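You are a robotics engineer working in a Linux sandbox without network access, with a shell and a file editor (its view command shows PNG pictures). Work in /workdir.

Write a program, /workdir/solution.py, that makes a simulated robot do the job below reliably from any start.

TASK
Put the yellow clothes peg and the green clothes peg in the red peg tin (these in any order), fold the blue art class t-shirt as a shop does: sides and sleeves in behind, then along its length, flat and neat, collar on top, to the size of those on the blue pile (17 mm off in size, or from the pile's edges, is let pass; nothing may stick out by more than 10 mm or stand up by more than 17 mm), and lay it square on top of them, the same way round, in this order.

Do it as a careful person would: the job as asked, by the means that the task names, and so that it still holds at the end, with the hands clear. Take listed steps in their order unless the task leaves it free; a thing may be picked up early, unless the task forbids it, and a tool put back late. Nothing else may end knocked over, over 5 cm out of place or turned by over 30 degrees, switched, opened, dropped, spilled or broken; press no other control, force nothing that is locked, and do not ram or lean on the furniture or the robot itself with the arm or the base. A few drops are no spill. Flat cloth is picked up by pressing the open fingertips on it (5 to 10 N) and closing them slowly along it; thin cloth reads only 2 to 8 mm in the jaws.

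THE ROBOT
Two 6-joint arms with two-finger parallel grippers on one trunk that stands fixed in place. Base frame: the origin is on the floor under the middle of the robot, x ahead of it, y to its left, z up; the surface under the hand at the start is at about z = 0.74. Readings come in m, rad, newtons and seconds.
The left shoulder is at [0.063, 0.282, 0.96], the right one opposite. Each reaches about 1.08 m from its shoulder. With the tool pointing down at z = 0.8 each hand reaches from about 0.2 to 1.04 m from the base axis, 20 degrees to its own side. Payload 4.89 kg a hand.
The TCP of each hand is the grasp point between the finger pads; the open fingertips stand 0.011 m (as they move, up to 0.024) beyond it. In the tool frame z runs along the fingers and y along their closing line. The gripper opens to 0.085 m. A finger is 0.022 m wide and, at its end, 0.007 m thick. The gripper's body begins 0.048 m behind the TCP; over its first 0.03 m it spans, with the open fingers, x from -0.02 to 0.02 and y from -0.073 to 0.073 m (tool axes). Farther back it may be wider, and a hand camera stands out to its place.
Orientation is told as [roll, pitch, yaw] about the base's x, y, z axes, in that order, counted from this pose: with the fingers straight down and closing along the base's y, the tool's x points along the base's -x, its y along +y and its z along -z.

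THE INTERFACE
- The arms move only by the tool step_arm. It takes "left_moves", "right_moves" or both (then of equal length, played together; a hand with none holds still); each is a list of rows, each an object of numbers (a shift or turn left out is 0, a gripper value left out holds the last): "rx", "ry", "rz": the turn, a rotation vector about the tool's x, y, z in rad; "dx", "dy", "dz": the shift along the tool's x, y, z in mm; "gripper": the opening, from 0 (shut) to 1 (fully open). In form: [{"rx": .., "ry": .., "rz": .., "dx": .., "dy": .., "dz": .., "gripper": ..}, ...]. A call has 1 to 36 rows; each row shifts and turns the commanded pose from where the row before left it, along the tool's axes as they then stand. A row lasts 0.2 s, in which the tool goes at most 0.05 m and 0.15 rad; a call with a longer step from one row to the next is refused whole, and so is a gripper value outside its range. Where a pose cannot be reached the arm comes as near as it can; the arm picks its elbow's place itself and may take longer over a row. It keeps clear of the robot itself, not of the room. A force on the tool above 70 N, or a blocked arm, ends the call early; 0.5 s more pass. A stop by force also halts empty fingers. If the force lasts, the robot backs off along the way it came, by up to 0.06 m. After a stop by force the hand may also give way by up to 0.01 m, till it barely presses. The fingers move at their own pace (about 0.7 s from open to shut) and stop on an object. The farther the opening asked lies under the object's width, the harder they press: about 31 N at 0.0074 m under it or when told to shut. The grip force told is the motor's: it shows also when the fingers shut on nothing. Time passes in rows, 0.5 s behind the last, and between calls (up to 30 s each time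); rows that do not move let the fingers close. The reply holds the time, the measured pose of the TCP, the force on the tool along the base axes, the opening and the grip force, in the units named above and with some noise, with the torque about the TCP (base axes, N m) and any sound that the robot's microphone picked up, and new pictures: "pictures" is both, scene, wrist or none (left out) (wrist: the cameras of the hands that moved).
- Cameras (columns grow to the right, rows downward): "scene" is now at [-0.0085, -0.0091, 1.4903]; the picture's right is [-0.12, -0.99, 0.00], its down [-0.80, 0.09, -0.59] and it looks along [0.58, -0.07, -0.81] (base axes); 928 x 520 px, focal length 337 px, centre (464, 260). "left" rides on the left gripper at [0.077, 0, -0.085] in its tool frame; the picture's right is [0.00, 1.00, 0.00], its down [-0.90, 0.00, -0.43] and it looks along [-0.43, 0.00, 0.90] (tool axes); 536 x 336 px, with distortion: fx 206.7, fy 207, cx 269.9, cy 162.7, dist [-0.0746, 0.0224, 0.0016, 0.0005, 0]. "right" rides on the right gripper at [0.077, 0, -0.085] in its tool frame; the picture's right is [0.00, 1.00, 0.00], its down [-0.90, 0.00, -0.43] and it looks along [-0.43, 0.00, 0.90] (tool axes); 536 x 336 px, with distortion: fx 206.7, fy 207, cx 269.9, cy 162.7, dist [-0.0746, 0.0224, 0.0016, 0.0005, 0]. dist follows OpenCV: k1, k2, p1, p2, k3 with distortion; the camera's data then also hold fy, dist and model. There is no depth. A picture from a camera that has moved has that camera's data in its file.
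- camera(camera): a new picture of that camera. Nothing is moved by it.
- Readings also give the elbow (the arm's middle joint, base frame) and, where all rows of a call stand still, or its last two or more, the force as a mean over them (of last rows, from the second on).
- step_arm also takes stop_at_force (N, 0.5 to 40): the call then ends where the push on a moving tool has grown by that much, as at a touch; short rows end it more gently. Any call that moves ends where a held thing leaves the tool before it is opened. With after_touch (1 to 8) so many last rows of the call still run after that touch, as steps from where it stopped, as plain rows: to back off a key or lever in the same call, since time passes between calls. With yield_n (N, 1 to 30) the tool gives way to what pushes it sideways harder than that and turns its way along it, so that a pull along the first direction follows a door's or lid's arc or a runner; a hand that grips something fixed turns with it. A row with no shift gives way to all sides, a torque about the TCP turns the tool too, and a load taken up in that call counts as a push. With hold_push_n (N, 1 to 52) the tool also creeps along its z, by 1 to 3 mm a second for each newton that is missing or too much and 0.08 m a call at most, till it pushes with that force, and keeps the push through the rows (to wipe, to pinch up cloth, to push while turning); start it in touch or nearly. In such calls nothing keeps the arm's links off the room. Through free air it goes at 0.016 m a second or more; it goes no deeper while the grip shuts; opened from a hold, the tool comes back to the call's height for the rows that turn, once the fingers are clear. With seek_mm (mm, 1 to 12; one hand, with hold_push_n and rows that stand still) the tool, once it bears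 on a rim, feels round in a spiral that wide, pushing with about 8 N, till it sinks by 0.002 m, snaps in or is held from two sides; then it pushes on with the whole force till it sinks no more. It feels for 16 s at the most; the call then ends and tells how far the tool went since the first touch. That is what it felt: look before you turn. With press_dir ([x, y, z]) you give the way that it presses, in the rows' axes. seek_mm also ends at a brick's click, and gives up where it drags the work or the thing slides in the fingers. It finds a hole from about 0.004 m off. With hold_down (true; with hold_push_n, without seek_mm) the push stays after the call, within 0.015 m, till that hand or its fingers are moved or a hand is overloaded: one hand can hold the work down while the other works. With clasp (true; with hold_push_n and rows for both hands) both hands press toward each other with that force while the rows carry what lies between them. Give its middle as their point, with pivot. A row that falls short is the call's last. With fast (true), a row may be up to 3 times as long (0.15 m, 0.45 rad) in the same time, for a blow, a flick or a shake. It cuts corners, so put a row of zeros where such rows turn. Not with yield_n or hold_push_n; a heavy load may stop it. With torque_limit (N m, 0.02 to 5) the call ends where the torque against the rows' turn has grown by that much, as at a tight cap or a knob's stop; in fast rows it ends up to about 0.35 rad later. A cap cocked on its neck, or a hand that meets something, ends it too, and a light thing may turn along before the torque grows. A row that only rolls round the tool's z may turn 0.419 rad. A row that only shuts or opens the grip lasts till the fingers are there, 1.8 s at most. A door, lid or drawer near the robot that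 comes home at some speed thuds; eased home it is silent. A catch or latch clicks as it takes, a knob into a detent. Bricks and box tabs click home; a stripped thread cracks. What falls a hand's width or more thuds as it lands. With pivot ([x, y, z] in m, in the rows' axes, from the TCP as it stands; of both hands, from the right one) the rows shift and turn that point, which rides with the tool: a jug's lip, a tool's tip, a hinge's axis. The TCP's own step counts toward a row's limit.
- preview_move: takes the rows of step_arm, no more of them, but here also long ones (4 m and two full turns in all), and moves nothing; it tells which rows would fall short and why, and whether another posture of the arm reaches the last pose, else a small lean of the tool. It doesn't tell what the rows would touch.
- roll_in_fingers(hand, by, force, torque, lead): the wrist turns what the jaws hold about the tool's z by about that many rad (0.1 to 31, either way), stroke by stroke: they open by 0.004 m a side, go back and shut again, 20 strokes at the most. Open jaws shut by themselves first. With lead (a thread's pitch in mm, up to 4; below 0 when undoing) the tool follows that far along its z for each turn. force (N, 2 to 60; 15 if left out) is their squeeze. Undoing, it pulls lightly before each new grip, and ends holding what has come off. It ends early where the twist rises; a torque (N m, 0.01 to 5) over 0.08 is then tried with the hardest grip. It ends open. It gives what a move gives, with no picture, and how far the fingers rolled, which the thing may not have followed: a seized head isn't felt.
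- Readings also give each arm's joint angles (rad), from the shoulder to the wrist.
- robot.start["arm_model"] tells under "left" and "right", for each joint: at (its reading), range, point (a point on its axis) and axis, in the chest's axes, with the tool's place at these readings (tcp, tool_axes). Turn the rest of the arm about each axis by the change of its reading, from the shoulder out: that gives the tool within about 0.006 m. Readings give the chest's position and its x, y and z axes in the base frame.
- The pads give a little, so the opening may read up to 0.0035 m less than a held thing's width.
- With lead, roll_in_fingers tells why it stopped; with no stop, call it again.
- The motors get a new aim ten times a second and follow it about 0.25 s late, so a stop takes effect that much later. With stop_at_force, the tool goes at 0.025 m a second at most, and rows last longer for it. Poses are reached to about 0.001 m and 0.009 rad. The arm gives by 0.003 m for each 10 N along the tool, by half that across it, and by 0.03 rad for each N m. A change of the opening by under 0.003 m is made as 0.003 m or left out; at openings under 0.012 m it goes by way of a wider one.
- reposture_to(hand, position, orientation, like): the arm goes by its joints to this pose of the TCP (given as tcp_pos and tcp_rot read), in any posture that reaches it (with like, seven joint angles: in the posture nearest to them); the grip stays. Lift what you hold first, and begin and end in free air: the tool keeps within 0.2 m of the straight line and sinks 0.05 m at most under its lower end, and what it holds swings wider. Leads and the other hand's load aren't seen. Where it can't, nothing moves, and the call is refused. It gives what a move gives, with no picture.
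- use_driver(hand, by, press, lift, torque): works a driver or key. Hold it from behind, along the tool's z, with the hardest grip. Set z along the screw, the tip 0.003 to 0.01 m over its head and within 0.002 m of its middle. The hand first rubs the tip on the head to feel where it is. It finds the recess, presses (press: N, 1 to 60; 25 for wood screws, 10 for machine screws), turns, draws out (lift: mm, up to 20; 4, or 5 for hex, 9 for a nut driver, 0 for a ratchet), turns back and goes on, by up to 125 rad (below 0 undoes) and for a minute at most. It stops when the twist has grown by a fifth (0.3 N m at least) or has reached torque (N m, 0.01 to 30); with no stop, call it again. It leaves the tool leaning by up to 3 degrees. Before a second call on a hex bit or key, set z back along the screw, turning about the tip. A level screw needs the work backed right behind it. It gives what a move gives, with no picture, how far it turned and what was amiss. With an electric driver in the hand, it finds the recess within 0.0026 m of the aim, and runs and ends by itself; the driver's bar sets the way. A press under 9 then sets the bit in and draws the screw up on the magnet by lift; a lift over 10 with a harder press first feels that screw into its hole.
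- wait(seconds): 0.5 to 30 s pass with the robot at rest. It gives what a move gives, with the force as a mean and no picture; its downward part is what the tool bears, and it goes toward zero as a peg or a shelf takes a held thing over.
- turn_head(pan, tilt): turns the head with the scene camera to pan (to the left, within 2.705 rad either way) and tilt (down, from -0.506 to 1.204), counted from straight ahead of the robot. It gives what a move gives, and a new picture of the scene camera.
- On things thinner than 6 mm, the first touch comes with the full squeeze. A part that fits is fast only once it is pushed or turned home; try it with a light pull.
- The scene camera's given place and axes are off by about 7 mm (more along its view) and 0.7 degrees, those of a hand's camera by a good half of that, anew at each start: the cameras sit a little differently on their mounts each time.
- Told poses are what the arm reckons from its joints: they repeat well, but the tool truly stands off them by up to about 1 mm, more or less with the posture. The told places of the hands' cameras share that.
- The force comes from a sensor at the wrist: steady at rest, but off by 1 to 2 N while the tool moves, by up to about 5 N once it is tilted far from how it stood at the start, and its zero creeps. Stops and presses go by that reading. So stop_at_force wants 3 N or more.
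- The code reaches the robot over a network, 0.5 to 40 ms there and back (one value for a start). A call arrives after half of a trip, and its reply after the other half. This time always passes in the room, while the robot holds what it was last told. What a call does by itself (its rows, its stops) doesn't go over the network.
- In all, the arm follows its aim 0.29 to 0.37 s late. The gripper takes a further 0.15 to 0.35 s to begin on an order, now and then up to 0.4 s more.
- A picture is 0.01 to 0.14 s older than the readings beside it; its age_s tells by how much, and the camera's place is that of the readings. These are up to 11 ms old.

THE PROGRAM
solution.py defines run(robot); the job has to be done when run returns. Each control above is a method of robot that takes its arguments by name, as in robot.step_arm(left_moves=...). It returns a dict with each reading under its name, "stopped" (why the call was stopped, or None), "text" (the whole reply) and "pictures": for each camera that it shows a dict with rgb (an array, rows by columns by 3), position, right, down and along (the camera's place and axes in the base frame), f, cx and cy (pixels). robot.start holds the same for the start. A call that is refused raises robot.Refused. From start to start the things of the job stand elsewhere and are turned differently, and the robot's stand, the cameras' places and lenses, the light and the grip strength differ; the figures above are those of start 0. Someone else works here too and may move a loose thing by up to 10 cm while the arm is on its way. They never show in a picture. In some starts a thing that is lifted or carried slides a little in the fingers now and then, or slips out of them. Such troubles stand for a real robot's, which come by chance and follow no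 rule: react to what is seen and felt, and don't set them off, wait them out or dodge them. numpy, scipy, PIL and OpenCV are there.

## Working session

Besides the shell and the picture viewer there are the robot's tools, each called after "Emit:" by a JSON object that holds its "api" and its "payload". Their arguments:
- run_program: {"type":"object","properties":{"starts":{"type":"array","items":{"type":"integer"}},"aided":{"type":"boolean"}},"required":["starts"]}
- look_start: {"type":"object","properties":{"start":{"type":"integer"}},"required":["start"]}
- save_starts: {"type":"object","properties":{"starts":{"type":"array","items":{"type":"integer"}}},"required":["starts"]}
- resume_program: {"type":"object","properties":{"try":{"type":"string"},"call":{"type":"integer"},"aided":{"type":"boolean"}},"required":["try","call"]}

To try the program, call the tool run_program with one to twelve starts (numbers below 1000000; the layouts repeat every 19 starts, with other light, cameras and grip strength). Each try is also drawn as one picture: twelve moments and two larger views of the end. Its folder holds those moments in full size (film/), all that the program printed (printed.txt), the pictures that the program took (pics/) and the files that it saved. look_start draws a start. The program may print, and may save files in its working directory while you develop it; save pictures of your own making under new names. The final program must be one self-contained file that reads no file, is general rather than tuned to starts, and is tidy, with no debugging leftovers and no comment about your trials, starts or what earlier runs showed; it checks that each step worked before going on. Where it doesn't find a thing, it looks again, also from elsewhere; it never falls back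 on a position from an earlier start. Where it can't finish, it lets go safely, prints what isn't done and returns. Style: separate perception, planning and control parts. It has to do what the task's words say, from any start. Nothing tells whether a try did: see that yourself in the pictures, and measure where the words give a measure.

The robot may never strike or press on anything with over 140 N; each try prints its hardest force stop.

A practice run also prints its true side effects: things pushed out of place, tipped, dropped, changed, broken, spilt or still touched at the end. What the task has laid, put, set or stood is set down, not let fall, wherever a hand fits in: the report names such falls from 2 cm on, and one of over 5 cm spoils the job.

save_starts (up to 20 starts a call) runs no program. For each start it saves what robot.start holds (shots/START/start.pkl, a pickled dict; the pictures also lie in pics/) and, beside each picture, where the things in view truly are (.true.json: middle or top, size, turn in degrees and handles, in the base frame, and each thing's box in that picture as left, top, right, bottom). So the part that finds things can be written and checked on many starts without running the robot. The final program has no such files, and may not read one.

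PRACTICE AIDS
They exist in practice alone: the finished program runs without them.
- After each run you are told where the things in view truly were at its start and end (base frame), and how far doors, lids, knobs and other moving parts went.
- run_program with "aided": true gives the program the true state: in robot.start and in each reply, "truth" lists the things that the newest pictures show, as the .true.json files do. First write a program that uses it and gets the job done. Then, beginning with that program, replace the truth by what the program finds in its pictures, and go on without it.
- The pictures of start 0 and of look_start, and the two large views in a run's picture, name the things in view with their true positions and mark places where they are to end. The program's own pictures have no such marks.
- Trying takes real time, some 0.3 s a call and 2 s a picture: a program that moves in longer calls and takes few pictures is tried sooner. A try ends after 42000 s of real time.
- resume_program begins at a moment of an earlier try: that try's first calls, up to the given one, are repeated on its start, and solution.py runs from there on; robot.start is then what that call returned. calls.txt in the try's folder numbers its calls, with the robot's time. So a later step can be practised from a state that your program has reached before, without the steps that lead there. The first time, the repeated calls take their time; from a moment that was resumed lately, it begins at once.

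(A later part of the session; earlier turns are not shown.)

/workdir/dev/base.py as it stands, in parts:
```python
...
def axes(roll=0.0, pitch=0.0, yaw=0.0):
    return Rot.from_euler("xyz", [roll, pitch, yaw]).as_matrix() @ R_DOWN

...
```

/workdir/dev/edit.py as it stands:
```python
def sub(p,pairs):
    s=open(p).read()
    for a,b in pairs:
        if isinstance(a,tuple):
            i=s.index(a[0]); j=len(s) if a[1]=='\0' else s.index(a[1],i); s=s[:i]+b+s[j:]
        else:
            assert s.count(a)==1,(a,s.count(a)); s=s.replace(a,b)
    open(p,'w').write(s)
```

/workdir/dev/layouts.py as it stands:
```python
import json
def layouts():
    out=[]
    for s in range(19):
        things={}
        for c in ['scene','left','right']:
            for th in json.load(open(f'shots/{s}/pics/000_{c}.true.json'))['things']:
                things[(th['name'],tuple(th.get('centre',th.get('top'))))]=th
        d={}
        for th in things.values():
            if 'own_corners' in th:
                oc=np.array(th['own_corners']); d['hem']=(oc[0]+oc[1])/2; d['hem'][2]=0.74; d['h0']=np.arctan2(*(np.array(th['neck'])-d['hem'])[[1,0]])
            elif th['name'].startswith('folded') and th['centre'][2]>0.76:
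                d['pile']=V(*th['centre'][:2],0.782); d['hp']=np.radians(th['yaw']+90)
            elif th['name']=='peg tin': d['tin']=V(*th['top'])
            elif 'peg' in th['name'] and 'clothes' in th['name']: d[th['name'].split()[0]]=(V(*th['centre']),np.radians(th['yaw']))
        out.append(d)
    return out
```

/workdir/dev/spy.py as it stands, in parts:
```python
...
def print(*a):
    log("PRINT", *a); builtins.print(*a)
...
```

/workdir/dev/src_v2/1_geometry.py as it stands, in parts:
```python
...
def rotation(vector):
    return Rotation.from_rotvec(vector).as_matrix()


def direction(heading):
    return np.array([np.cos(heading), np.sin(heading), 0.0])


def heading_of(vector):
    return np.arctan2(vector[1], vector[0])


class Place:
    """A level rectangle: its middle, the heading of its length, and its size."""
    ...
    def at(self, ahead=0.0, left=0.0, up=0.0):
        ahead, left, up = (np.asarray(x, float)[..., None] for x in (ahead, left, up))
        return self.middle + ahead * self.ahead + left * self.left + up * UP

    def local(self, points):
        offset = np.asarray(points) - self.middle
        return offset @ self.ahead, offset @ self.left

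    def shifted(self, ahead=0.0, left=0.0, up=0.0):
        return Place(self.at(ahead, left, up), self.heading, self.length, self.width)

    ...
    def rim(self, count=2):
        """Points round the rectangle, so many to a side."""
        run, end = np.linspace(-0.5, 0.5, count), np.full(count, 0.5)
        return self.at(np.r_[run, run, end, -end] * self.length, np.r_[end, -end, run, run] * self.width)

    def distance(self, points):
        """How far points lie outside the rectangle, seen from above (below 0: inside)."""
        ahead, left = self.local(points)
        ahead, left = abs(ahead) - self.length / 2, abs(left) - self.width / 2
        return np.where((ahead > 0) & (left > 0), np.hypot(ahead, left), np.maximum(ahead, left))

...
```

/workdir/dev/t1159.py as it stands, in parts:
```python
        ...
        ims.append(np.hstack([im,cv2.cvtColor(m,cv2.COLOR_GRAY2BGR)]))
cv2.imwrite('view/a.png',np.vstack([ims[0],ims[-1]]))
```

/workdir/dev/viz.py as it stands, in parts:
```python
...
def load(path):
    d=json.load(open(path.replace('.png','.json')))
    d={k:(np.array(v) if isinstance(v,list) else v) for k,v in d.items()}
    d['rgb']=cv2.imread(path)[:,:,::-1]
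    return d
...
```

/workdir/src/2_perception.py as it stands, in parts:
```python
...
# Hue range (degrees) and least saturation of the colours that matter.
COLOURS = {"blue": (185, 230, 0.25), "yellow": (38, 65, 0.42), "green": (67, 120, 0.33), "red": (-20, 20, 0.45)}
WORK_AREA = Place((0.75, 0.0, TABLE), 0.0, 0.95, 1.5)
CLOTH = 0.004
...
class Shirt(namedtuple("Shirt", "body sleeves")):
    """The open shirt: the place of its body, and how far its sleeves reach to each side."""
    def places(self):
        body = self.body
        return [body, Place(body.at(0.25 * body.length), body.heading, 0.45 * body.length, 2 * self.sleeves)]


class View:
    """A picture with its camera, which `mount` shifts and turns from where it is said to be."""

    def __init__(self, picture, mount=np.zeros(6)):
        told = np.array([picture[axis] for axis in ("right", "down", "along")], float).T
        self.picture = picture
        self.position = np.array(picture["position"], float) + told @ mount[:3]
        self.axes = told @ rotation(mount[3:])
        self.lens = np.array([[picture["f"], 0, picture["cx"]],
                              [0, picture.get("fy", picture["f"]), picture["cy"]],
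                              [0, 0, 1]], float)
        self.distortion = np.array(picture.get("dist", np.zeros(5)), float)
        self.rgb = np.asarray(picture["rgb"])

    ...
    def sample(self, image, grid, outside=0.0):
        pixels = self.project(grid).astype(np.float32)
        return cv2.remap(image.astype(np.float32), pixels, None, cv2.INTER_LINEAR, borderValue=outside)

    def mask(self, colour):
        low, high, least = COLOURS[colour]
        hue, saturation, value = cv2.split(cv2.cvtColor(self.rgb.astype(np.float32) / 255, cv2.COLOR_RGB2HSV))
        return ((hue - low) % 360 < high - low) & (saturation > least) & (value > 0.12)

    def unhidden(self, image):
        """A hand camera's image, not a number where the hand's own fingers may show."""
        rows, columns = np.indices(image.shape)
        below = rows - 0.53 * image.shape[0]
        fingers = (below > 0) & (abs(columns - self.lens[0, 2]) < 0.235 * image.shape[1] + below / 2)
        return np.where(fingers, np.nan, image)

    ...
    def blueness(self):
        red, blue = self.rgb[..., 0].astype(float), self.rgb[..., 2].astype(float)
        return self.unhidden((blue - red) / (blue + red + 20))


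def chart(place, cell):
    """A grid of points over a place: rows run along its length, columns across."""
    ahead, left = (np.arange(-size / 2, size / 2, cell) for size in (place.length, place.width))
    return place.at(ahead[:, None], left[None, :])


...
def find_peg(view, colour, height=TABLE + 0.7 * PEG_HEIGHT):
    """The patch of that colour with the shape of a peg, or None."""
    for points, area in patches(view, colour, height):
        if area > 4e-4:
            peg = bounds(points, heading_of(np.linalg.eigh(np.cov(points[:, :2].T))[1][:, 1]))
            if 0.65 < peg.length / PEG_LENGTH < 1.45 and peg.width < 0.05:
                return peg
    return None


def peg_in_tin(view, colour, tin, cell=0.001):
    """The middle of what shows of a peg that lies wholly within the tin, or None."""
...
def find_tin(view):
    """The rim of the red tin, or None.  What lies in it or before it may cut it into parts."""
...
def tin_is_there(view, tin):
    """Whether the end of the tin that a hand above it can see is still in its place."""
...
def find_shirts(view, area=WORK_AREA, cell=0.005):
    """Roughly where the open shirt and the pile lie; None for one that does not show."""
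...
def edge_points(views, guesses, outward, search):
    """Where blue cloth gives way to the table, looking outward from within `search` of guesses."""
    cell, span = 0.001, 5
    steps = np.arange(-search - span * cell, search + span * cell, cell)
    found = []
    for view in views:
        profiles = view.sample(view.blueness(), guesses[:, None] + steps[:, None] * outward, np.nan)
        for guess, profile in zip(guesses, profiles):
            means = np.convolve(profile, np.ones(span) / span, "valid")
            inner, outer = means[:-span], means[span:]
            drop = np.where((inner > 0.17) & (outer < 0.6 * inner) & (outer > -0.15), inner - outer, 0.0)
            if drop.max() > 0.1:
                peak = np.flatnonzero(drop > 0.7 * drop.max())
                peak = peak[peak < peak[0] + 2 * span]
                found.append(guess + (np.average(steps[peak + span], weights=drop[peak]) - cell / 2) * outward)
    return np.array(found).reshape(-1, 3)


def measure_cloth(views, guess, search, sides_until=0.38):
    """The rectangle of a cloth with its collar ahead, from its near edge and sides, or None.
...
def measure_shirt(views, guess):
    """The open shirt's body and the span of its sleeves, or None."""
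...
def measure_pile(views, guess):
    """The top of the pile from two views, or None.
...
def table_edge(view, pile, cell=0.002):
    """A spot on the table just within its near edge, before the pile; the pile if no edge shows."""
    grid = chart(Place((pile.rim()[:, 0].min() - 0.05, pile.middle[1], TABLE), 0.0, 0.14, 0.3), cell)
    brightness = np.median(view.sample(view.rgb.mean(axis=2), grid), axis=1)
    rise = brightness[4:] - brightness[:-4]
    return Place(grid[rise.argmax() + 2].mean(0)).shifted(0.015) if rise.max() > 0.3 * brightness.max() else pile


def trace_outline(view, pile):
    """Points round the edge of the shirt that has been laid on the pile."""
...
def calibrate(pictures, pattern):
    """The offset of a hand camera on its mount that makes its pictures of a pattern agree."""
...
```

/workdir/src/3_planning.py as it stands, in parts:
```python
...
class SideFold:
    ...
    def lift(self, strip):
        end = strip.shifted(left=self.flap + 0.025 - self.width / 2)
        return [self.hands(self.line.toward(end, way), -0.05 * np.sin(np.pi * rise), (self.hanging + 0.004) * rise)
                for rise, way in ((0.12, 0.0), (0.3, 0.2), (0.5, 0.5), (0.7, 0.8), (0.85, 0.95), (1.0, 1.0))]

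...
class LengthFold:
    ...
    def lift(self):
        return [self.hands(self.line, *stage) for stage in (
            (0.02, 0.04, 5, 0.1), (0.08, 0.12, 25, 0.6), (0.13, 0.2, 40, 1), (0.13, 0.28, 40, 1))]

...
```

Emit:
{"api": "save_starts", "payload": {"starts": [2020,2021,2022,2023,2024,2025,2026,2027,2028,2029,2030,2031,2032,2033,2034,2035,2036,2037,2038,2039]}}

```text
shots/2020: start.pkl, pics/000_scene.true.json, pics/000_right.true.json, pics/000_left.true.json
shots/2021: start.pkl, pics/000_scene.true.json, pics/000_right.true.json, pics/000_left.true.json
shots/2022: start.pkl, pics/000_scene.true.json, pics/000_right.true.json, pics/000_left.true.json
shots/2023: start.pkl, pics/000_scene.true.json, pics/000_right.true.json, pics/000_left.true.json
shots/2024: start.pkl, pics/000_scene.true.json, pics/000_right.true.json, pics/000_left.true.json
shots/2025: start.pkl, pics/000_scene.true.json, pics/000_right.true.json, pics/000_left.true.json
shots/2026: start.pkl, pics/000_scene.true.json, pics/000_right.true.json, pics/000_left.true.json
shots/2027: start.pkl, pics/000_scene.true.json, pics/000_right.true.json, pics/000_left.true.json
shots/2028: start.pkl, pics/000_scene.true.json, pics/000_right.true.json, pics/000_left.true.json
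shots/2029: start.pkl, pics/000_scene.true.json, pics/000_right.true.json, pics/000_left.true.json
shots/2030: start.pkl, pics/000_scene.true.json, pics/000_right.true.json, pics/000_left.true.json
shots/2031: start.pkl, pics/000_scene.true.json, pics/000_right.true.json, pics/000_left.true.json
shots/2032: start.pkl, pics/000_scene.true.json, pics/000_right.true.json, pics/000_left.true.json
shots/2033: start.pkl, pics/000_scene.true.json, pics/000_right.true.json, pics/000_left.true.json
shots/2034: start.pkl, pics/000_scene.true.json, pics/000_right.true.json, pics/000_left.true.json
shots/2035: start.pkl, pics/000_scene.true.json, pics/000_right.true.json, pics/000_left.true.json
shots/2036: start.pkl, pics/000_scene.true.json, pics/000_right.true.json, pics/000_left.true.json
shots/2037: start.pkl, pics/000_scene.true.json, pics/000_right.true.json, pics/000_left.true.json
shots/2038: start.pkl, pics/000_scene.true.json, pics/000_right.true.json, pics/000_left.true.json
shots/2039: start.pkl, pics/000_scene.true.json, pics/000_right.true.json, pics/000_left.true.json
```

Emit:
{"api": "save_starts", "payload": {"starts": [2040,2041,2042,2043,2044,2045,2046,2047,2048,2049,2050,2051,2052,2053,2054,2055,2056,2057,2058,2059]}}

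```text
shots/2040: start.pkl, pics/000_scene.true.json, pics/000_right.true.json, pics/000_left.true.json
shots/2041: start.pkl, pics/000_scene.true.json, pics/000_right.true.json, pics/000_left.true.json
shots/2042: start.pkl, pics/000_scene.true.json, pics/000_right.true.json, pics/000_left.true.json
shots/2043: start.pkl, pics/000_scene.true.json, pics/000_right.true.json, pics/000_left.true.json
shots/2044: start.pkl, pics/000_scene.true.json, pics/000_right.true.json, pics/000_left.true.json
shots/2045: start.pkl, pics/000_scene.true.json, pics/000_right.true.json, pics/000_left.true.json
shots/2046: start.pkl, pics/000_scene.true.json, pics/000_right.true.json, pics/000_left.true.json
shots/2047: start.pkl, pics/000_scene.true.json, pics/000_right.true.json, pics/000_left.true.json
shots/2048: start.pkl, pics/000_scene.true.json, pics/000_right.true.json, pics/000_left.true.json
shots/2049: start.pkl, pics/000_scene.true.json, pics/000_right.true.json, pics/000_left.true.json
shots/2050: start.pkl, pics/000_scene.true.json, pics/000_right.true.json, pics/000_left.true.json
shots/2051: start.pkl, pics/000_scene.true.json, pics/000_right.true.json, pics/000_left.true.json
shots/2052: start.pkl, pics/000_scene.true.json, pics/000_right.true.json, pics/000_left.true.json
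shots/2053: start.pkl, pics/000_scene.true.json, pics/000_right.true.json, pics/000_left.true.json
shots/2054: start.pkl, pics/000_scene.true.json, pics/000_right.true.json, pics/000_left.true.json
shots/2055: start.pkl, pics/000_scene.true.json, pics/000_right.true.json, pics/000_left.true.json
shots/2056: start.pkl, pics/000_scene.true.json, pics/000_right.true.json, pics/000_left.true.json
shots/2057: start.pkl, pics/000_scene.true.json, pics/000_right.true.json, pics/000_left.true.json
shots/2058: start.pkl, pics/000_scene.true.json, pics/000_right.true.json, pics/000_left.true.json
shots/2059: start.pkl, pics/000_scene.true.json, pics/000_right.true.json, pics/000_left.true.json
```

Emit:
{"api": "save_starts", "payload": {"starts": [2060,2061,2062,2063,2064,2065,2066,2067,2068,2069,2070,2071,2072,2073,2074,2075,2076,2077,2078,2079]}}

```text
shots/2060: start.pkl, pics/000_scene.true.json, pics/000_right.true.json, pics/000_left.true.json
shots/2061: start.pkl, pics/000_scene.true.json, pics/000_right.true.json, pics/000_left.true.json
shots/2062: start.pkl, pics/000_scene.true.json, pics/000_right.true.json, pics/000_left.true.json
shots/2063: start.pkl, pics/000_scene.true.json, pics/000_right.true.json, pics/000_left.true.json
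shots/2064: start.pkl, pics/000_scene.true.json, pics/000_right.true.json, pics/000_left.true.json
shots/2065: start.pkl, pics/000_scene.true.json, pics/000_right.true.json, pics/000_left.true.json
shots/2066: start.pkl, pics/000_scene.true.json, pics/000_right.true.json, pics/000_left.true.json
shots/2067: start.pkl, pics/000_scene.true.json, pics/000_right.true.json, pics/000_left.true.json
shots/2068: start.pkl, pics/000_scene.true.json, pics/000_right.true.json, pics/000_left.true.json
shots/2069: start.pkl, pics/000_scene.true.json, pics/000_right.true.json, pics/000_left.true.json
shots/2070: start.pkl, pics/000_scene.true.json, pics/000_right.true.json, pics/000_left.true.json
shots/2071: start.pkl, pics/000_scene.true.json, pics/000_right.true.json, pics/000_left.true.json
shots/2072: start.pkl, pics/000_scene.true.json, pics/000_right.true.json, pics/000_left.true.json
shots/2073: start.pkl, pics/000_scene.true.json, pics/000_right.true.json, pics/000_left.true.json
shots/2074: start.pkl, pics/000_scene.true.json, pics/000_right.true.json, pics/000_left.true.json
shots/2075: start.pkl, pics/000_scene.true.json, pics/000_right.true.json, pics/000_left.true.json
shots/2076: start.pkl, pics/000_scene.true.json, pics/000_right.true.json, pics/000_left.true.json
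shots/2077: start.pkl, pics/000_scene.true.json, pics/000_right.true.json, pics/000_left.true.json
shots/2078: start.pkl, pics/000_scene.true.json, pics/000_right.true.json, pics/000_left.true.json
shots/2079: start.pkl, pics/000_scene.true.json, pics/000_right.true.json, pics/000_left.true.json
```

Emit:
{"api": "save_starts", "payload": {"starts": [2080,2081,2082,2083,2084,2085,2086,2087,2088,2089,2090,2091,2092,2093,2094,2095,2096,2097,2098,2099]}}

```text
shots/2080: start.pkl, pics/000_scene.true.json, pics/000_right.true.json, pics/000_left.true.json
shots/2081: start.pkl, pics/000_scene.true.json, pics/000_right.true.json, pics/000_left.true.json
shots/2082: start.pkl, pics/000_scene.true.json, pics/000_right.true.json, pics/000_left.true.json
shots/2083: start.pkl, pics/000_scene.true.json, pics/000_right.true.json, pics/000_left.true.json
shots/2084: start.pkl, pics/000_scene.true.json, pics/000_right.true.json, pics/000_left.true.json
shots/2085: start.pkl, pics/000_scene.true.json, pics/000_right.true.json, pics/000_left.true.json
shots/2086: start.pkl, pics/000_scene.true.json, pics/000_right.true.json, pics/000_left.true.json
shots/2087: start.pkl, pics/000_scene.true.json, pics/000_right.true.json, pics/000_left.true.json
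shots/2088: start.pkl, pics/000_scene.true.json, pics/000_right.true.json, pics/000_left.true.json
shots/2089: start.pkl, pics/000_scene.true.json, pics/000_right.true.json, pics/000_left.true.json
shots/2090: start.pkl, pics/000_scene.true.json, pics/000_right.true.json, pics/000_left.true.json
shots/2091: start.pkl, pics/000_scene.true.json, pics/000_right.true.json, pics/000_left.true.json
shots/2092: start.pkl, pics/000_scene.true.json, pics/000_right.true.json, pics/000_left.true.json
shots/2093: start.pkl, pics/000_scene.true.json, pics/000_right.true.json, pics/000_left.true.json
shots/2094: start.pkl, pics/000_scene.true.json, pics/000_right.true.json, pics/000_left.true.json
shots/2095: start.pkl, pics/000_scene.true.json, pics/000_right.true.json, pics/000_left.true.json
shots/2096: start.pkl, pics/000_scene.true.json, pics/000_right.true.json, pics/000_left.true.json
shots/2097: start.pkl, pics/000_scene.true.json, pics/000_right.true.json, pics/000_left.true.json
shots/2098: start.pkl, pics/000_scene.true.json, pics/000_right.true.json, pics/000_left.true.json
shots/2099: start.pkl, pics/000_scene.true.json, pics/000_right.true.json, pics/000_left.true.json
```

```bash
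cd /workdir && export OMP_NUM_THREADS=1 && cat > dev/pegdata.py <<'E'
# pictures in which both pegs still lie where they began, with their true places
import sys,glob,types,re,json,pickle; sys.path.insert(0,'dev')
from viz import *
def module(files=None):
    S=types.ModuleType('S'); exec(''.join(open(f).read() for f in files or sorted(glob.glob('src/*.py'))),S.__dict__); return S
V=lambda *a:np.array(a,float)
exec(open('dev/layouts.py').read()); L=layouts()
def files():
    out=[]
    for d in sorted(glob.glob('shots/*')):
        n=int(d.split('/')[1]); out+=[(n,f) for f in sorted(glob.glob(d+'/pics/*.png')) if 'mark' not in f]
    for d in sorted(glob.glob('runs/0[23]*')):
        if int(d[5:8])<29: continue
        n=int(d.split('start')[1]); F=sorted(glob.glob(d+'/pics/*.png')); sc=[i for i,f in enumerate(F) if f.endswith('scene.png')]
        if len(sc)>4: out+=[(n,f) for f in F[3:sc[4]+2]]
    return out
E
cat > dev/pegeval.py <<'E'
import sys; sys.path.insert(0,'dev')
from pegdata import *
import collections
S=module(sys.argv[3:]); part=int(sys.argv[1]); parts=int(sys.argv[2]); R=[]
for n,f in files()[part::parts]:
    v=S.View(load(f)); scene=v.rgb.shape[1]>900; vis=np.ones(v.rgb.shape[:2]) if scene else v.unhidden(np.ones(v.rgb.shape[:2]))
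    for c in S.PEGS:
        t=S.Place(L[n%19][c][0],L[n%19][c][1],0.1,0.04)
        shown=np.nan_to_num(v.sample(vis,t.rim(4)[None],np.nan)).min()>0.9; dist=np.linalg.norm(t.middle-v.position)
        p=S.find_peg(v,c)
        if p: a,b=t.local(p.middle); e=(float(a),float(b),np.degrees((p.heading-t.heading+np.pi/2)%np.pi-np.pi/2),p.length,p.width)
        else: e=None
        R.append((n,f,c,scene,shown,dist,e))
pickle.dump(R,open(f'/tmp/pe{part}.pkl','wb'))
E
cat > dev/pegsum.py <<'E'
import pickle,numpy as np,sys
R=sum([pickle.load(open(f'/tmp/pe{i}.pkl','rb')) for i in (0,1)],[])
for c in ('yellow','green'):
    for name,sel in (('scene',lambda r:r[3]),('wrist<.25',lambda r:not r[3] and r[5]<.25),('wrist<.42',lambda r:not r[3] and .25<=r[5]<.42),('wrist far',lambda r:not r[3] and .42<=r[5]<.65)):
        X=[r for r in R if r[2]==c and r[4] and sel(r)]; E=np.array([r[6] for r in X if r[6]])
        print(c,name,len(X),'missed',sum(r[6] is None for r in X),'length',np.percentile(E[:,3]*1000,[0,1,10,50,90,99,100]).round(),'width',np.percentile(E[:,4]*1000,[0,50,99,100]).round(),'turn',np.percentile(abs(E[:,2]),[50,99,100]).round(1),'wrong',(np.hypot(E[:,0],E[:,1])>0.06).sum())
        if len(sys.argv)>1: print('    ',[r[1].replace('runs/','').replace('/pics','') for r in X if r[6] is None][:int(sys.argv[1])])
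W=[(r[1],r[2],np.round(r[6],3).tolist()) for r in R if r[6] and np.hypot(*r[6][:2])>0.06]; print('false',len(W),W[:8])
E
time (python dev/pegeval.py 0 2 & python dev/pegeval.py 1 2; wait); python dev/pegsum.py 6
```

```text
yellow scene 491 missed 0 length [74. 78. 79. 84. 88. 91. 94.] width [20. 29. 38. 40.] turn [1.3 4.5 5.3] wrong 0
     []
real	1m17.885s
user	1m52.234s
sys	0m27.634s
Traceback (most recent call last):
  File "/workdir/dev/pegsum.py", line 6, in <module>
    print(c,name,len(X),'missed',sum(r[6] is None for r in X),'length',np.percentile(E[:,3]*1000,[0,1,10,50,90,99,100]).round(),'width',np.percentile(E[:,4]*1000,[0,50,99,100]).round(),'turn',np.percentile(abs(E[:,2]),[50,99,100]).round(1),'wrong',(np.hypot(E[:,0],E[:,1])>0.06).sum())
                                                                                     ~^^^^^
IndexError: too many indices for array: array is 1-dimensional, but 2 were indexed
```

```bash
cd /workdir && export OMP_NUM_THREADS=1 && python - <<'E'
import sys; sys.path.insert(0,'dev')
from edit import sub
sub('dev/pegdata.py',[("        if len(sc)>4: out+=[(n,f) for f in F[3:sc[4]+2]]",
"""        low=[i for i,f in enumerate(F) if i>sc[3] and json.load(open(f[:-3]+'json'))['position'][2]<0.925 ] if len(sc)>3 else []
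        out+=[(n,f) for f in F[3:low[0]+1 if low else 30]]""")])
E
(python dev/pegeval.py 0 2 & python dev/pegeval.py 1 2; wait); python dev/pegsum.py 6
```

```text
yellow scene 510 missed 0 length [74. 78. 79. 83. 88. 91. 94.] width [20. 29. 38. 40.] turn [1.3 4.5 5.3] wrong 0
     []
yellow wrist<.25 42 missed 0 length [76. 77. 79. 83. 86. 90. 90.] width [20. 22. 24. 24.] turn [0.3 1.4 1.6] wrong 0
     []
yellow wrist<.42 113 missed 4 length [55. 63. 74. 78. 82. 84. 87.] width [12. 23. 28. 30.] turn [0.5 2.8 2.9] wrong 0
     ['034_start1159/053_left.png', '034_start1159/058_left.png', '034_start1159/063_left.png', '034_start1159/068_left.png']
yellow wrist far 142 missed 0 length [74. 74. 78. 84. 91. 96. 98.] width [18. 29. 42. 43.] turn [1.3 5.3 7.9] wrong 0
     []
green scene 510 missed 0 length [53. 72. 78. 83. 90. 94. 97.] width [18. 31. 41. 45.] turn [ 1.5  7.  14.7] wrong 0
     []
green wrist<.25 5 missed 0 length [79. 80. 82. 93. 97. 97. 98.] width [19. 21. 23. 23.] turn [0.4 1.6 1.6] wrong 0
     []
green wrist<.42 80 missed 3 length [ 59.  64.  75.  80.  90. 102. 102.] width [16. 22. 45. 45.] turn [0.8 6.6 6.8] wrong 0
     ['shots/2028/000_left.png', '030_start1054/020_right.png', '031_start1054/020_right.png']
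green wrist far 104 missed 2 length [ 67.  74.  79.  83.  95. 101. 103.] width [16. 30. 49. 50.] turn [1.3 8.3 8.6] wrong 0
     ['030_start1048/020_right.png', '031_start1067/020_right.png']
false 1 [('runs/033_start1119/pics/060_left.png', 'yellow', [0.1, -0.004, -0.969, 0.096, 0.021])]
```

```bash
cd /workdir && export OMP_NUM_THREADS=1 && cat > dev/pegcrop.py <<'E'
import sys; sys.path.insert(0,'dev')
from pegdata import *
S=module(); R=sum([pickle.load(open(f'/tmp/pe{i}.pkl','rb')) for i in (0,1)],[])
X=[r for r in R if r[4] and r[5]<(9 if r[3] else .65) and (r[6] is None or not 0.070<r[6][3]<0.1 or r[6][4]>0.043)]
seen=set(); ims=[]
for n,f,c,*_,e in X:
    if (n,c) in seen: continue
    seen.add((n,c)); v=S.View(load(f)); g=S.chart(S.Place(L[n%19][c][0],L[n%19][c][1],0.14,0.09),0.0007)
    im=v.sample(v.rgb[:,:,::-1],g).astype(np.uint8); m=cv2.cvtColor((v.sample(v.mask(c),g)*255).astype(np.uint8),cv2.COLOR_GRAY2BGR)
    im=np.hstack([im,m]); cv2.putText(im,f'{n} {f[-9:-4]} {e and round(e[3]*1000)}',(2,12),0,0.45,(0,0,255),1); ims.append(im)
print(len(ims)); ims=ims[:25]
while len(ims)%5: ims.append(np.zeros_like(ims[0]))
cv2.imwrite('view/a.png',np.vstack([np.hstack(ims[i:i+5]) for i in range(0,len(ims),5)]))
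E
python dev/pegcrop.py
```

```text
31
```

View /workdir/view/a.png

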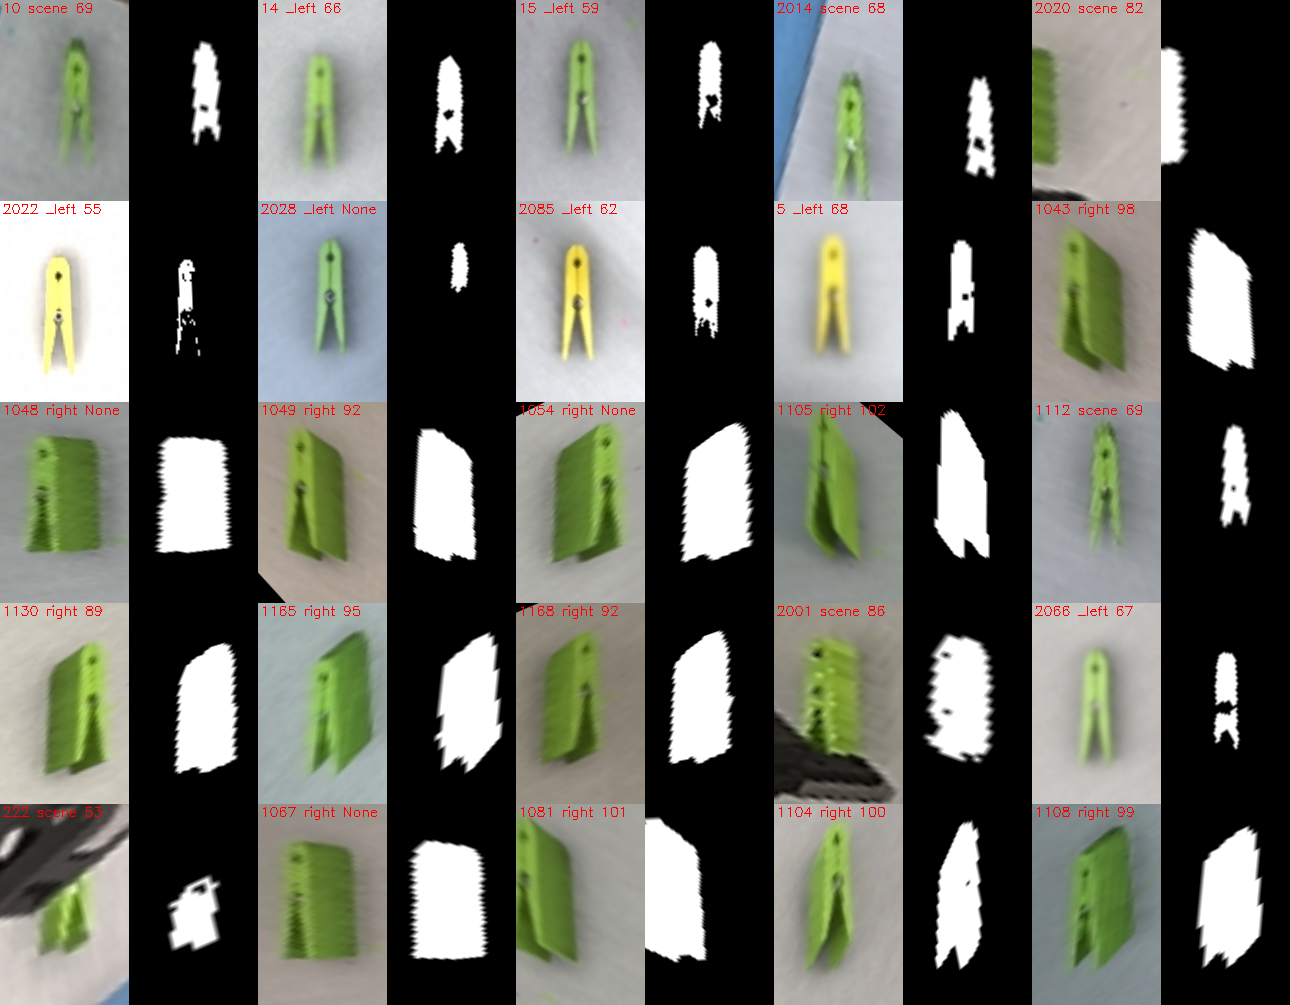

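```bash
cd /workdir && export OMP_NUM_THREADS=1 && cat > dev/cast.py <<'E'
import sys; sys.path.insert(0,'dev')
from pegdata import *
S=module(); R=[]
def hsv(c): return cv2.cvtColor(np.float32(c).reshape(1,1,3)/255,cv2.COLOR_RGB2HSV)[0,0]
for n,f in files():
    v=S.View(load(f)); l=L[n%19]; scene=v.rgb.shape[1]>900
    if not scene and v.position[2]<0.93: continue
    sh=S.Shirt(S.Place(l['hem']+0.224*S.direction(l['h0']),l['h0'],.448,.332),.256); pile=S.Place(l['pile'],l['hp'],.229,.189); tin=S.Place(l['tin'],-np.pi/2,.12,.07)
    g=S.chart(S.Place((l['tin'][0]-0.05,l['tin'][1]+0.4,0.74),0,0.55,0.95),0.01)
    free=np.min([p.distance(g) for p in (*sh.places(),pile,tin)],0)>0.04; cloth=sh.body.distance(g)<-0.03
    vis=np.ones(v.rgb.shape[:2]) if scene else v.unhidden(np.ones(v.rgb.shape[:2]))
    ok=np.nan_to_num(v.sample(vis,g,np.nan))>0.9; px=v.sample(v.rgb,g)
    if (ok&free).sum()<100 or (ok&cloth).sum()<50: continue
    R.append((n,f,np.median(px[ok&free],0),np.median(px[ok&cloth],0)))
pickle.dump(R,open('/tmp/cast.pkl','wb'))
T=np.array([r[2] for r in R]); C=np.array([r[3] for r in R]); q=[0,1,10,50,90,99,100]
bl=lambda c:(c[:,2]-c[:,0])/(c[:,2]+c[:,0]+20)
print(len(R)); print('table blueness',np.percentile(bl(T),q).round(2)); print('cloth blueness',np.percentile(bl(C),q).round(2))
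print('balanced cloth',np.percentile(bl(C/T*T.mean(1,keepdims=True)),q).round(2))
H=np.array([hsv(c) for c in T]); print('table sat',np.percentile(H[:,1],q).round(2),'val',np.percentile(H[:,2],q).round(2))
H=np.array([hsv(c) for c in C]); print('cloth sat',np.percentile(H[:,1],q).round(2),'hue',np.percentile(H[:,0],q).round(),'val',np.percentile(H[:,2],q).round(2))
H=np.array([hsv(c) for c in C/T*T.mean(1,keepdims=True)]); print('bal cloth sat',np.percentile(H[:,1],q).round(2),'hue',np.percentile(H[:,0],q).round())
for name,key in (('bluest',-bl(T)),('warmest',bl(T)),('palest cloth',bl(C)),('brightest',-T.mean(1)),('darkest',T.mean(1))):
    o=[];s=set()
    for i in np.argsort(key):
        if R[i][0] not in s: s.add(R[i][0]); o.append((R[i][0],R[i][1][-9:-4],round(float(key[i]),2)))
    print(name,o[:6])
E
python dev/cast.py
```

```text
1542
table blueness [-0.12 -0.08 -0.05 -0.01  0.02  0.06  0.09]
cloth blueness [0.15 0.2  0.22 0.27 0.3  0.34 0.36]
balanced cloth [0.19 0.24 0.26 0.28 0.29 0.3  0.31]
table sat [0.   0.   0.02 0.05 0.11 0.15 0.24] val [0.18 0.5  0.57 0.65 0.77 0.9  1.  ]
cloth sat [0.28 0.35 0.39 0.45 0.49 0.53 0.56] hue [195. 203. 205. 208. 211. 212. 214.] val [0.41 0.44 0.52 0.61 0.74 0.87 1.  ]
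bal cloth sat [0.33 0.41 0.44 0.46 0.48 0.49 0.51] hue [195. 207. 208. 209. 210. 211. 213.]
bluest [(2028, '_left', -0.09), (127, 'scene', -0.08), (1059, 'right', -0.08), (2082, 'right', -0.07), (2057, 'right', -0.07), (2099, '_left', -0.06)]
warmest [(2019, '_left', -0.12), (241, '_left', -0.11), (2087, 'right', -0.11), (78, '_left', -0.1), (1046, 'right', -0.08), (1049, 'right', -0.08)]
palest cloth [(241, '_left', 0.15), (2087, 'right', 0.17), (2019, '_left', 0.18), (1046, 'right', 0.18), (2060, '_left', 0.18), (1049, 'right', 0.18)]
brightest [(2022, '_left', -254.58), (1159, 'right', -253.91), (2088, '_left', -246.68), (17, 'right', -241.27), (2089, '_left', -233.02), (1129, '_left', -231.94)]
darkest [(241, '_left', 40.86), (1119, 'right', 113.67), (2044, 'right', 115.55), (16, 'scene', 117.77), (2068, '_left', 119.5), (2092, '_left', 119.8)]
```

```bash
cd /workdir && export OMP_NUM_THREADS=1 && cp -r src dev/src_v4 && python - <<'E'
import sys; sys.path.insert(0,'dev')
from edit import sub
sub('src/2_perception.py',[
('''class View:''','''def balanced(rgb):
    """A picture without its colour cast, which shows on what is light and nearly grey in it."""
    rgb = np.asarray(rgb, np.float32)
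    light = rgb.max(axis=2)
    greys = rgb[(np.ptp(rgb, axis=2) < 0.27 * light) & (light > 0.4 * np.percentile(light, 90))]
    return rgb / np.median(greys / greys.mean(axis=1, keepdims=True), axis=0) if len(greys) else rgb


class View:'''),
('np.asarray(picture["rgb"])','balanced(picture["rgb"])'),
('self.rgb.astype(np.float32) / 255','self.rgb / 255'),
('self.rgb[..., 0].astype(float), self.rgb[..., 2].astype(float)','self.rgb[..., 0], self.rgb[..., 2]'),
])
E
python dev/cast.py & cat > dev/pegcol.py <<'E'
import sys; sys.path.insert(0,'dev')
from pegdata import *
S=module(); R={c:[] for c in ('yellow','green','red')}
for n,f in files()[::2]:
    v=S.View(load(f)); scene=v.rgb.shape[1]>900; vis=np.ones(v.rgb.shape[:2]) if scene else v.unhidden(np.ones(v.rgb.shape[:2]))
    for c in R:
        t=S.Place(L[n%19][c][0],L[n%19][c][1],0.13,0.08) if c!='red' else S.Place(L[n%19]['tin']+[0,0,0.02],-np.pi/2,0.16,0.11)
        if np.nan_to_num(v.sample(vis,t.rim(4)[None],np.nan)).min()<0.9 or np.linalg.norm(t.middle-v.position)>(1.4 if scene else 0.6): continue
        px=v.sample(v.rgb,S.chart(t,0.001)).reshape(-1,3); k=(px[:,1]-px[:,2]) if c!='red' else px[:,0]-px[:,1]
        m=k>0.6*np.percentile(k,99)
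        if np.percentile(k,99)<25: continue
        h=cv2.cvtColor(px[m][None]/255,cv2.COLOR_RGB2HSV)[0]; hue=(h[:,0]+180)%360-180
        R[c].append((*np.percentile(hue,[5,50,95]),*np.percentile(h[:,1],[5,50])))
for c in R:
    print(c,len(R[c]))
    for name,col in zip(('hue5','hue50','hue95','sat5','sat50'),np.array(R[c]).T): print('  ',name,np.percentile(col,[0,1,10,50,90,99,100]).round(2))
E
python dev/pegcol.py; wait
```

```text
yellow 371
   hue5 [48.89 49.32 49.92 50.84 52.03 54.53 56.24]
   hue50 [50.25 50.52 51.18 52.32 54.73 58.98 60.23]
   hue95 [50.64 51.34 51.92 53.39 57.49 63.54 65.58]
   sat5 [0.28 0.36 0.44 0.5  0.55 0.58 0.59]
   sat50 [0.39 0.5  0.58 0.67 0.73 0.75 0.77]
green 325
   hue5 [78.48 80.77 82.77 84.3  85.66 86.76 87.53]
   hue50 [81.31 82.47 84.25 86.02 87.55 88.77 89.2 ]
   hue95 [83.73 85.03 86.12 88.39 90.17 92.06 92.53]
   sat5 [0.25 0.31 0.35 0.4  0.43 0.46 0.47]
   sat50 [0.32 0.4  0.45 0.56 0.59 0.61 0.63]
red 357
   hue5 [-4.79  0.7   1.49  2.45  3.21  3.54  3.72]
   hue50 [2.33 2.62 3.07 3.68 4.32 4.86 5.15]
   hue95 [3.6  3.66 4.09 4.7  5.43 6.25 6.34]
   sat5 [0.38 0.41 0.5  0.58 0.6  0.64 0.65]
   sat50 [0.51 0.54 0.64 0.68 0.71 0.74 0.74]
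1542
table blueness [-0.03 -0.01 -0.    0.    0.02  0.03  0.04]
cloth blueness [0.19 0.25 0.26 0.28 0.3  0.31 0.31]
balanced cloth [0.19 0.24 0.26 0.28 0.29 0.3  0.31]
table sat [0.   0.   0.   0.01 0.04 0.06 0.08] val [0.17 0.49 0.56 0.64 0.75 0.88 1.02]
cloth sat [0.33 0.42 0.44 0.47 0.49 0.5  0.51] hue [195. 207. 208. 209. 210. 212. 213.] val [0.44 0.46 0.54 0.63 0.76 0.88 1.  ]
bal cloth sat [0.33 0.41 0.44 0.46 0.48 0.49 0.51] hue [195. 207. 208. 209. 210. 211. 213.]
bluest [(2050, '_left', -0.04), (2088, '_left', -0.04), (32, 'scene', -0.03), (2049, 'scene', -0.03), (2098, 'right', -0.03), (1092, 'scene', -0.03)]
warmest [(1092, '_left', -0.03), (241, '_left', -0.03), (1159, 'right', -0.02), (1117, '_left', -0.02), (2079, 'right', -0.02), (1055, 'right', -0.01)]
palest cloth [(2022, '_left', 0.19), (1159, 'right', 0.22), (2011, 'scene', 0.23), (2031, '_left', 0.24), (1058, '_left', 0.24), (1069, '_left', 0.24)]
brightest [(2022, '_left', -254.58), (1159, 'right', -254.12), (2088, '_left', -247.01), (17, 'right', -242.32), (2089, '_left', -233.07), (1129, '_left', -232.07)]
darkest [(241, '_left', 40.76), (1119, 'right', 113.65), (2044, 'right', 115.48), (16, 'scene', 117.82), (2068, '_left', 119.52), (2092, '_left', 119.81)]
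```

```bash
cd /workdir && export OMP_NUM_THREADS=1 && python - <<'E'
import sys; sys.path.insert(0,'dev')
from edit import sub
sub('src/2_perception.py',[
(('COLOURS = {','WORK_AREA ='),'COLOURS = {"blue": (185, 230, 0.22), "yellow": (42, 68, 0.28), "green": (72, 115, 0.22), "red": (-20, 20, 0.4)}\n'),
('(inner > 0.17) & (outer < 0.6 * inner)','(inner > 0.13) & (outer < 0.6 * inner)'),
('if drop.max() > 0.1:','if drop.max() > 0.08:'),
])
E
(python dev/pegeval.py 0 2 & python dev/pegeval.py 1 2; wait); python dev/pegsum.py 6; python dev/pegcrop.py
```

```text
yellow scene 510 missed 0 length [79. 80. 83. 87. 92. 93. 96.] width [23. 31. 42. 42.] turn [1.4 4.9 5.2] wrong 0
     []
yellow wrist<.25 42 missed 0 length [78. 79. 82. 85. 88. 92. 92.] width [21. 23. 25. 25.] turn [0.4 0.9 1. ] wrong 0
     []
yellow wrist<.42 113 missed 0 length [70. 74. 78. 81. 84. 87. 89.] width [19. 24. 30. 31.] turn [0.4 1.5 2. ] wrong 0
     []
yellow wrist far 142 missed 0 length [ 77.  78.  81.  87.  95. 100. 100.] width [23. 31. 44. 47.] turn [1.7 6.3 7.9] wrong 0
     []
green scene 510 missed 0 length [60. 79. 81. 86. 94. 98. 99.] width [21. 34. 45. 49.] turn [ 1.7  6.7 16.9] wrong 0
     []
green wrist<.25 5 missed 0 length [82. 82. 83. 94. 97. 97. 98.] width [19. 22. 23. 23.] turn [0.4 0.5 0.5] wrong 0
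     []
green wrist<.42 80 missed 2 length [ 75.  75.  78.  81.  92. 104. 106.] width [21. 24. 46. 48.] turn [0.7 7.  8. ] wrong 0
     ['030_start1054/020_right.png', '031_start1054/020_right.png']
green wrist far 104 missed 7 length [ 76.  78.  81.  85.  97. 104. 106.] width [22. 32. 49. 50.] turn [1.5 8.2 9.1] wrong 0
     ['029_start1043/020_right.png', '030_start1048/020_right.png', '031_start1067/020_right.png', '031_start1081/020_right.png', '032_start1108/021_right.png', '033_start1119/021_right.png']
false 1 [('runs/033_start1119/pics/060_left.png', 'yellow', [0.1, -0.004, -0.661, 0.096, 0.023])]
35
```

```bash
cd /workdir && export OMP_NUM_THREADS=1 && cat > dev/regress.py <<'E'
# usage: regress.py SRC_DIR OUT   perception on the stored pictures of the unaided runs
import sys; sys.path.insert(0,'dev')
from pegdata import *
S=module(sorted(glob.glob(sys.argv[1]+'/*.py'))); OUT={}
for d in sorted(glob.glob('runs/0[2-9]*')):
    if int(d[5:8])<29 or int(d[5:8])==31: continue
    n=int(d.split('start')[1]); l=L[n%19]; F=sorted(glob.glob(d+'/pics/*.png'))[3:]; o=OUT[d]={}
    P=[load(f) for f in F]; body0=S.Place(l['hem']+0.224*S.direction(l['h0'])+0.004*S.UP,l['h0'],.448,.332); pile0=S.Place(l['pile'],l['hp'],.229,.189); tin0=S.Place((*l['tin'][:2],0.775),-np.pi/2,.12,.07)
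    err=lambda p,t:p and np.array([*t.local(p.middle),(p.heading-t.heading+np.pi/2)%np.pi-np.pi/2,p.length-t.length,p.width-t.width,p.middle[2]-t.middle[2]])*[1e3,1e3,57.3,1e3,1e3,1e3]
    body,pile=S.find_shirts(S.View(P[0])); o['rough body']=err(body,body0); o['rough pile']=err(pile,pile0); o['rough tin']=err(S.find_tin(S.View(P[0])),tin0)
    pat=S.Place(body.at(0.08,up=S.CLOTH),body.heading,0.2,0.24); M=dict(left=S.calibrate(P[1:4],pat),right=S.calibrate(P[4:7],pat),scene=np.zeros(6))
    o['mount left']=M['left']*1e3; o['mount right']=M['right']*1e3
    W=[S.View(p,M[f.split('_')[-1][:-4]]) for p,f in zip(P,F)]
    sh=S.measure_shirt(W[7:9],body.shifted(up=0.744-body.middle[2])); o['shirt']=sh and np.r_[err(sh.body,body0)[:5],1e3*(sh.sleeves-.256)]
    o['pile']=err(S.measure_pile(W[10:12],pile),pile0); o['edge']=1e3*(S.table_edge(W[11],pile0).middle[:1]-l['tin'][0])
    tins=[];there=[];inn=[]
    for f,v in zip(F,W):
        if not f.endswith('right.png'): continue
        h=v.position[2]-0.775; sight=v.position+v.axes[:,2]*(-h/v.axes[2,2]); r=np.linalg.norm(v.position-tin0.middle)
        if abs(r-0.24)<0.02 and np.linalg.norm(sight-tin0.middle)<0.06:
            t=S.find_tin(v); tins.append(err(t,tin0)); inn.append(t and ''.join(c[0] for c in S.PEGS if S.peg_in_tin(v,c,t) is not None)); last=t
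        elif r<0.2 and tins:
            there.append((bool(S.tin_is_there(v,last)),*[bool(S.tin_is_there(v,last.shifted(*s))) for s in ((0,0.014),(0,-0.014))])); o.setdefault('held',[]).append([err(S.find_peg(v,c,v.position[2]-0.10),last) for c in S.PEGS])
    o['tin']=tins[0]; o['in']=inn; o['there']=there; o['tin last']=tins[-1]
    if 'Done' in open(d+'/printed.txt').read():
        out=S.trace_outline(W[-3],pile0); A,B=pile0.local(out); o['outline']=np.r_[1e3*np.array([-A.min()-.1145,A.max()-.1145,B.max()-.0945,-B.min()-.0945]),len(out)]
        for v in W[-12:-3]:
            if abs(v.position[2]-0.748-0.38*-((v.axes@S.rotation((0,0,0)))[2,2]))<0.09:
                t=v.lift([[v.lens[0,2],v.lens[1,2]-v.lens[1,1]*np.tan(np.radians(17.4))]],0.748)[0]
                if pile0.distance(t)>0.1 and t[0]>0.5:
                    hd=S.heading_of(v.axes[:,0]); hd=(hd+0.3)%np.pi-0.3; g=S.Place(t,hd,.448,.19); s=S.measure_cloth([v],g,0.03)
                    if s: o['strip']=err(s,g)
pickle.dump(OUT,open(sys.argv[2],'wb'))
E
cat > dev/regsum.py <<'E'
import pickle,numpy as np,sys,collections
np.set_printoptions(precision=1,suppress=True,linewidth=170)
A,B=(pickle.load(open(f,'rb')) for f in sys.argv[1:3]); D=[d for d in A if d in B]
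for k in ('rough body','rough pile','rough tin','mount left','mount right','shirt','pile','edge','tin','tin last','strip','outline'):
    ok=[d for d in D if A[d].get(k) is not None and B[d].get(k) is not None]; a,b=(np.array([X[d][k] for d in ok]) for X in (A,B))
    print(k,len(ok),'missing old',[d[5:] for d in D if A[d].get(k,0) is None],'new',[d[5:] for d in D if B[d].get(k,0) is None])
    print('   old mean',a.mean(0),'sd',a.std(0),'\n   new mean',b.mean(0),'sd',b.std(0),' maxdiff',abs(a-b).max(0))
for X in (A,B): print(collections.Counter(tuple(X[d]['in']) for d in D),collections.Counter(t for d in D for t in X[d]['there']))
a,b=([h for d in D for hh in X[d].get('held',[]) for h in hh] for X in (A,B))
print('held',collections.Counter((x is not None,y is not None) for x,y in zip(a,b)),abs(np.array([x-y for x,y in zip(a,b) if x is not None and y is not None])).max(0))
E
time (python dev/regress.py dev/src_v4 /tmp/old.pkl & python dev/regress.py src /tmp/new.pkl; wait); python dev/regsum.py /tmp/old.pkl /tmp/new.pkl
```

```text
Traceback (most recent call last):
  File "/workdir/dev/regress.py", line 24, in <module>
    o['tin']=tins[0]; o['in']=inn; o['there']=there; o['tin last']=tins[-1]
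             ~~~~^^^
IndexError: list index out of range
Traceback (most recent call last):
  File "/workdir/dev/regress.py", line 24, in <module>
    o['tin']=tins[0]; o['in']=inn; o['there']=there; o['tin last']=tins[-1]
             ~~~~^^^
IndexError: list index out of range

real	0m13.278s
user	0m15.022s
sys	0m0.216s
Traceback (most recent call last):
  File "/workdir/dev/regsum.py", line 3, in <module>
    A,B=(pickle.load(open(f,'rb')) for f in sys.argv[1:3]); D=[d for d in A if d in B]
    ^^^
  File "/workdir/dev/regsum.py", line 3, in <genexpr>
    A,B=(pickle.load(open(f,'rb')) for f in sys.argv[1:3]); D=[d for d in A if d in B]
                     ~~~~^^^^^^^^
FileNotFoundError: [Errno 2] No such file or directory: '/tmp/old.pkl'
```

```bash
cd /workdir && export OMP_NUM_THREADS=1 && python - <<'E'
import sys; sys.path.insert(0,'dev')
from edit import sub
sub('src/2_perception.py',[('peg.width < 0.05:','peg.width < 0.06:')])
sub('dev/regress.py',[("sight=v.position+v.axes[:,2]*(-h/v.axes[2,2])","sight=v.lift([[v.lens[0,2],v.lens[1,2]-v.lens[1,1]*np.tan(np.radians(17.4))]],0.775)[0]"),
("if abs(r-0.24)<0.02 and","if abs(r-0.24)<0.035 and"),
("if abs(v.position[2]-0.748-0.38*-((v.axes@S.rotation((0,0,0)))[2,2]))<0.09:","if v.position[2]>1.0:")])
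E
time (python dev/regress.py dev/src_v4 /tmp/old.pkl & python dev/regress.py src /tmp/new.pkl; wait); python dev/regsum.py /tmp/old.pkl /tmp/new.pkl
```

```text
Still running in the background as job /tmp/bash_jobs.1000/18b934adae4c (pid 16536).
```

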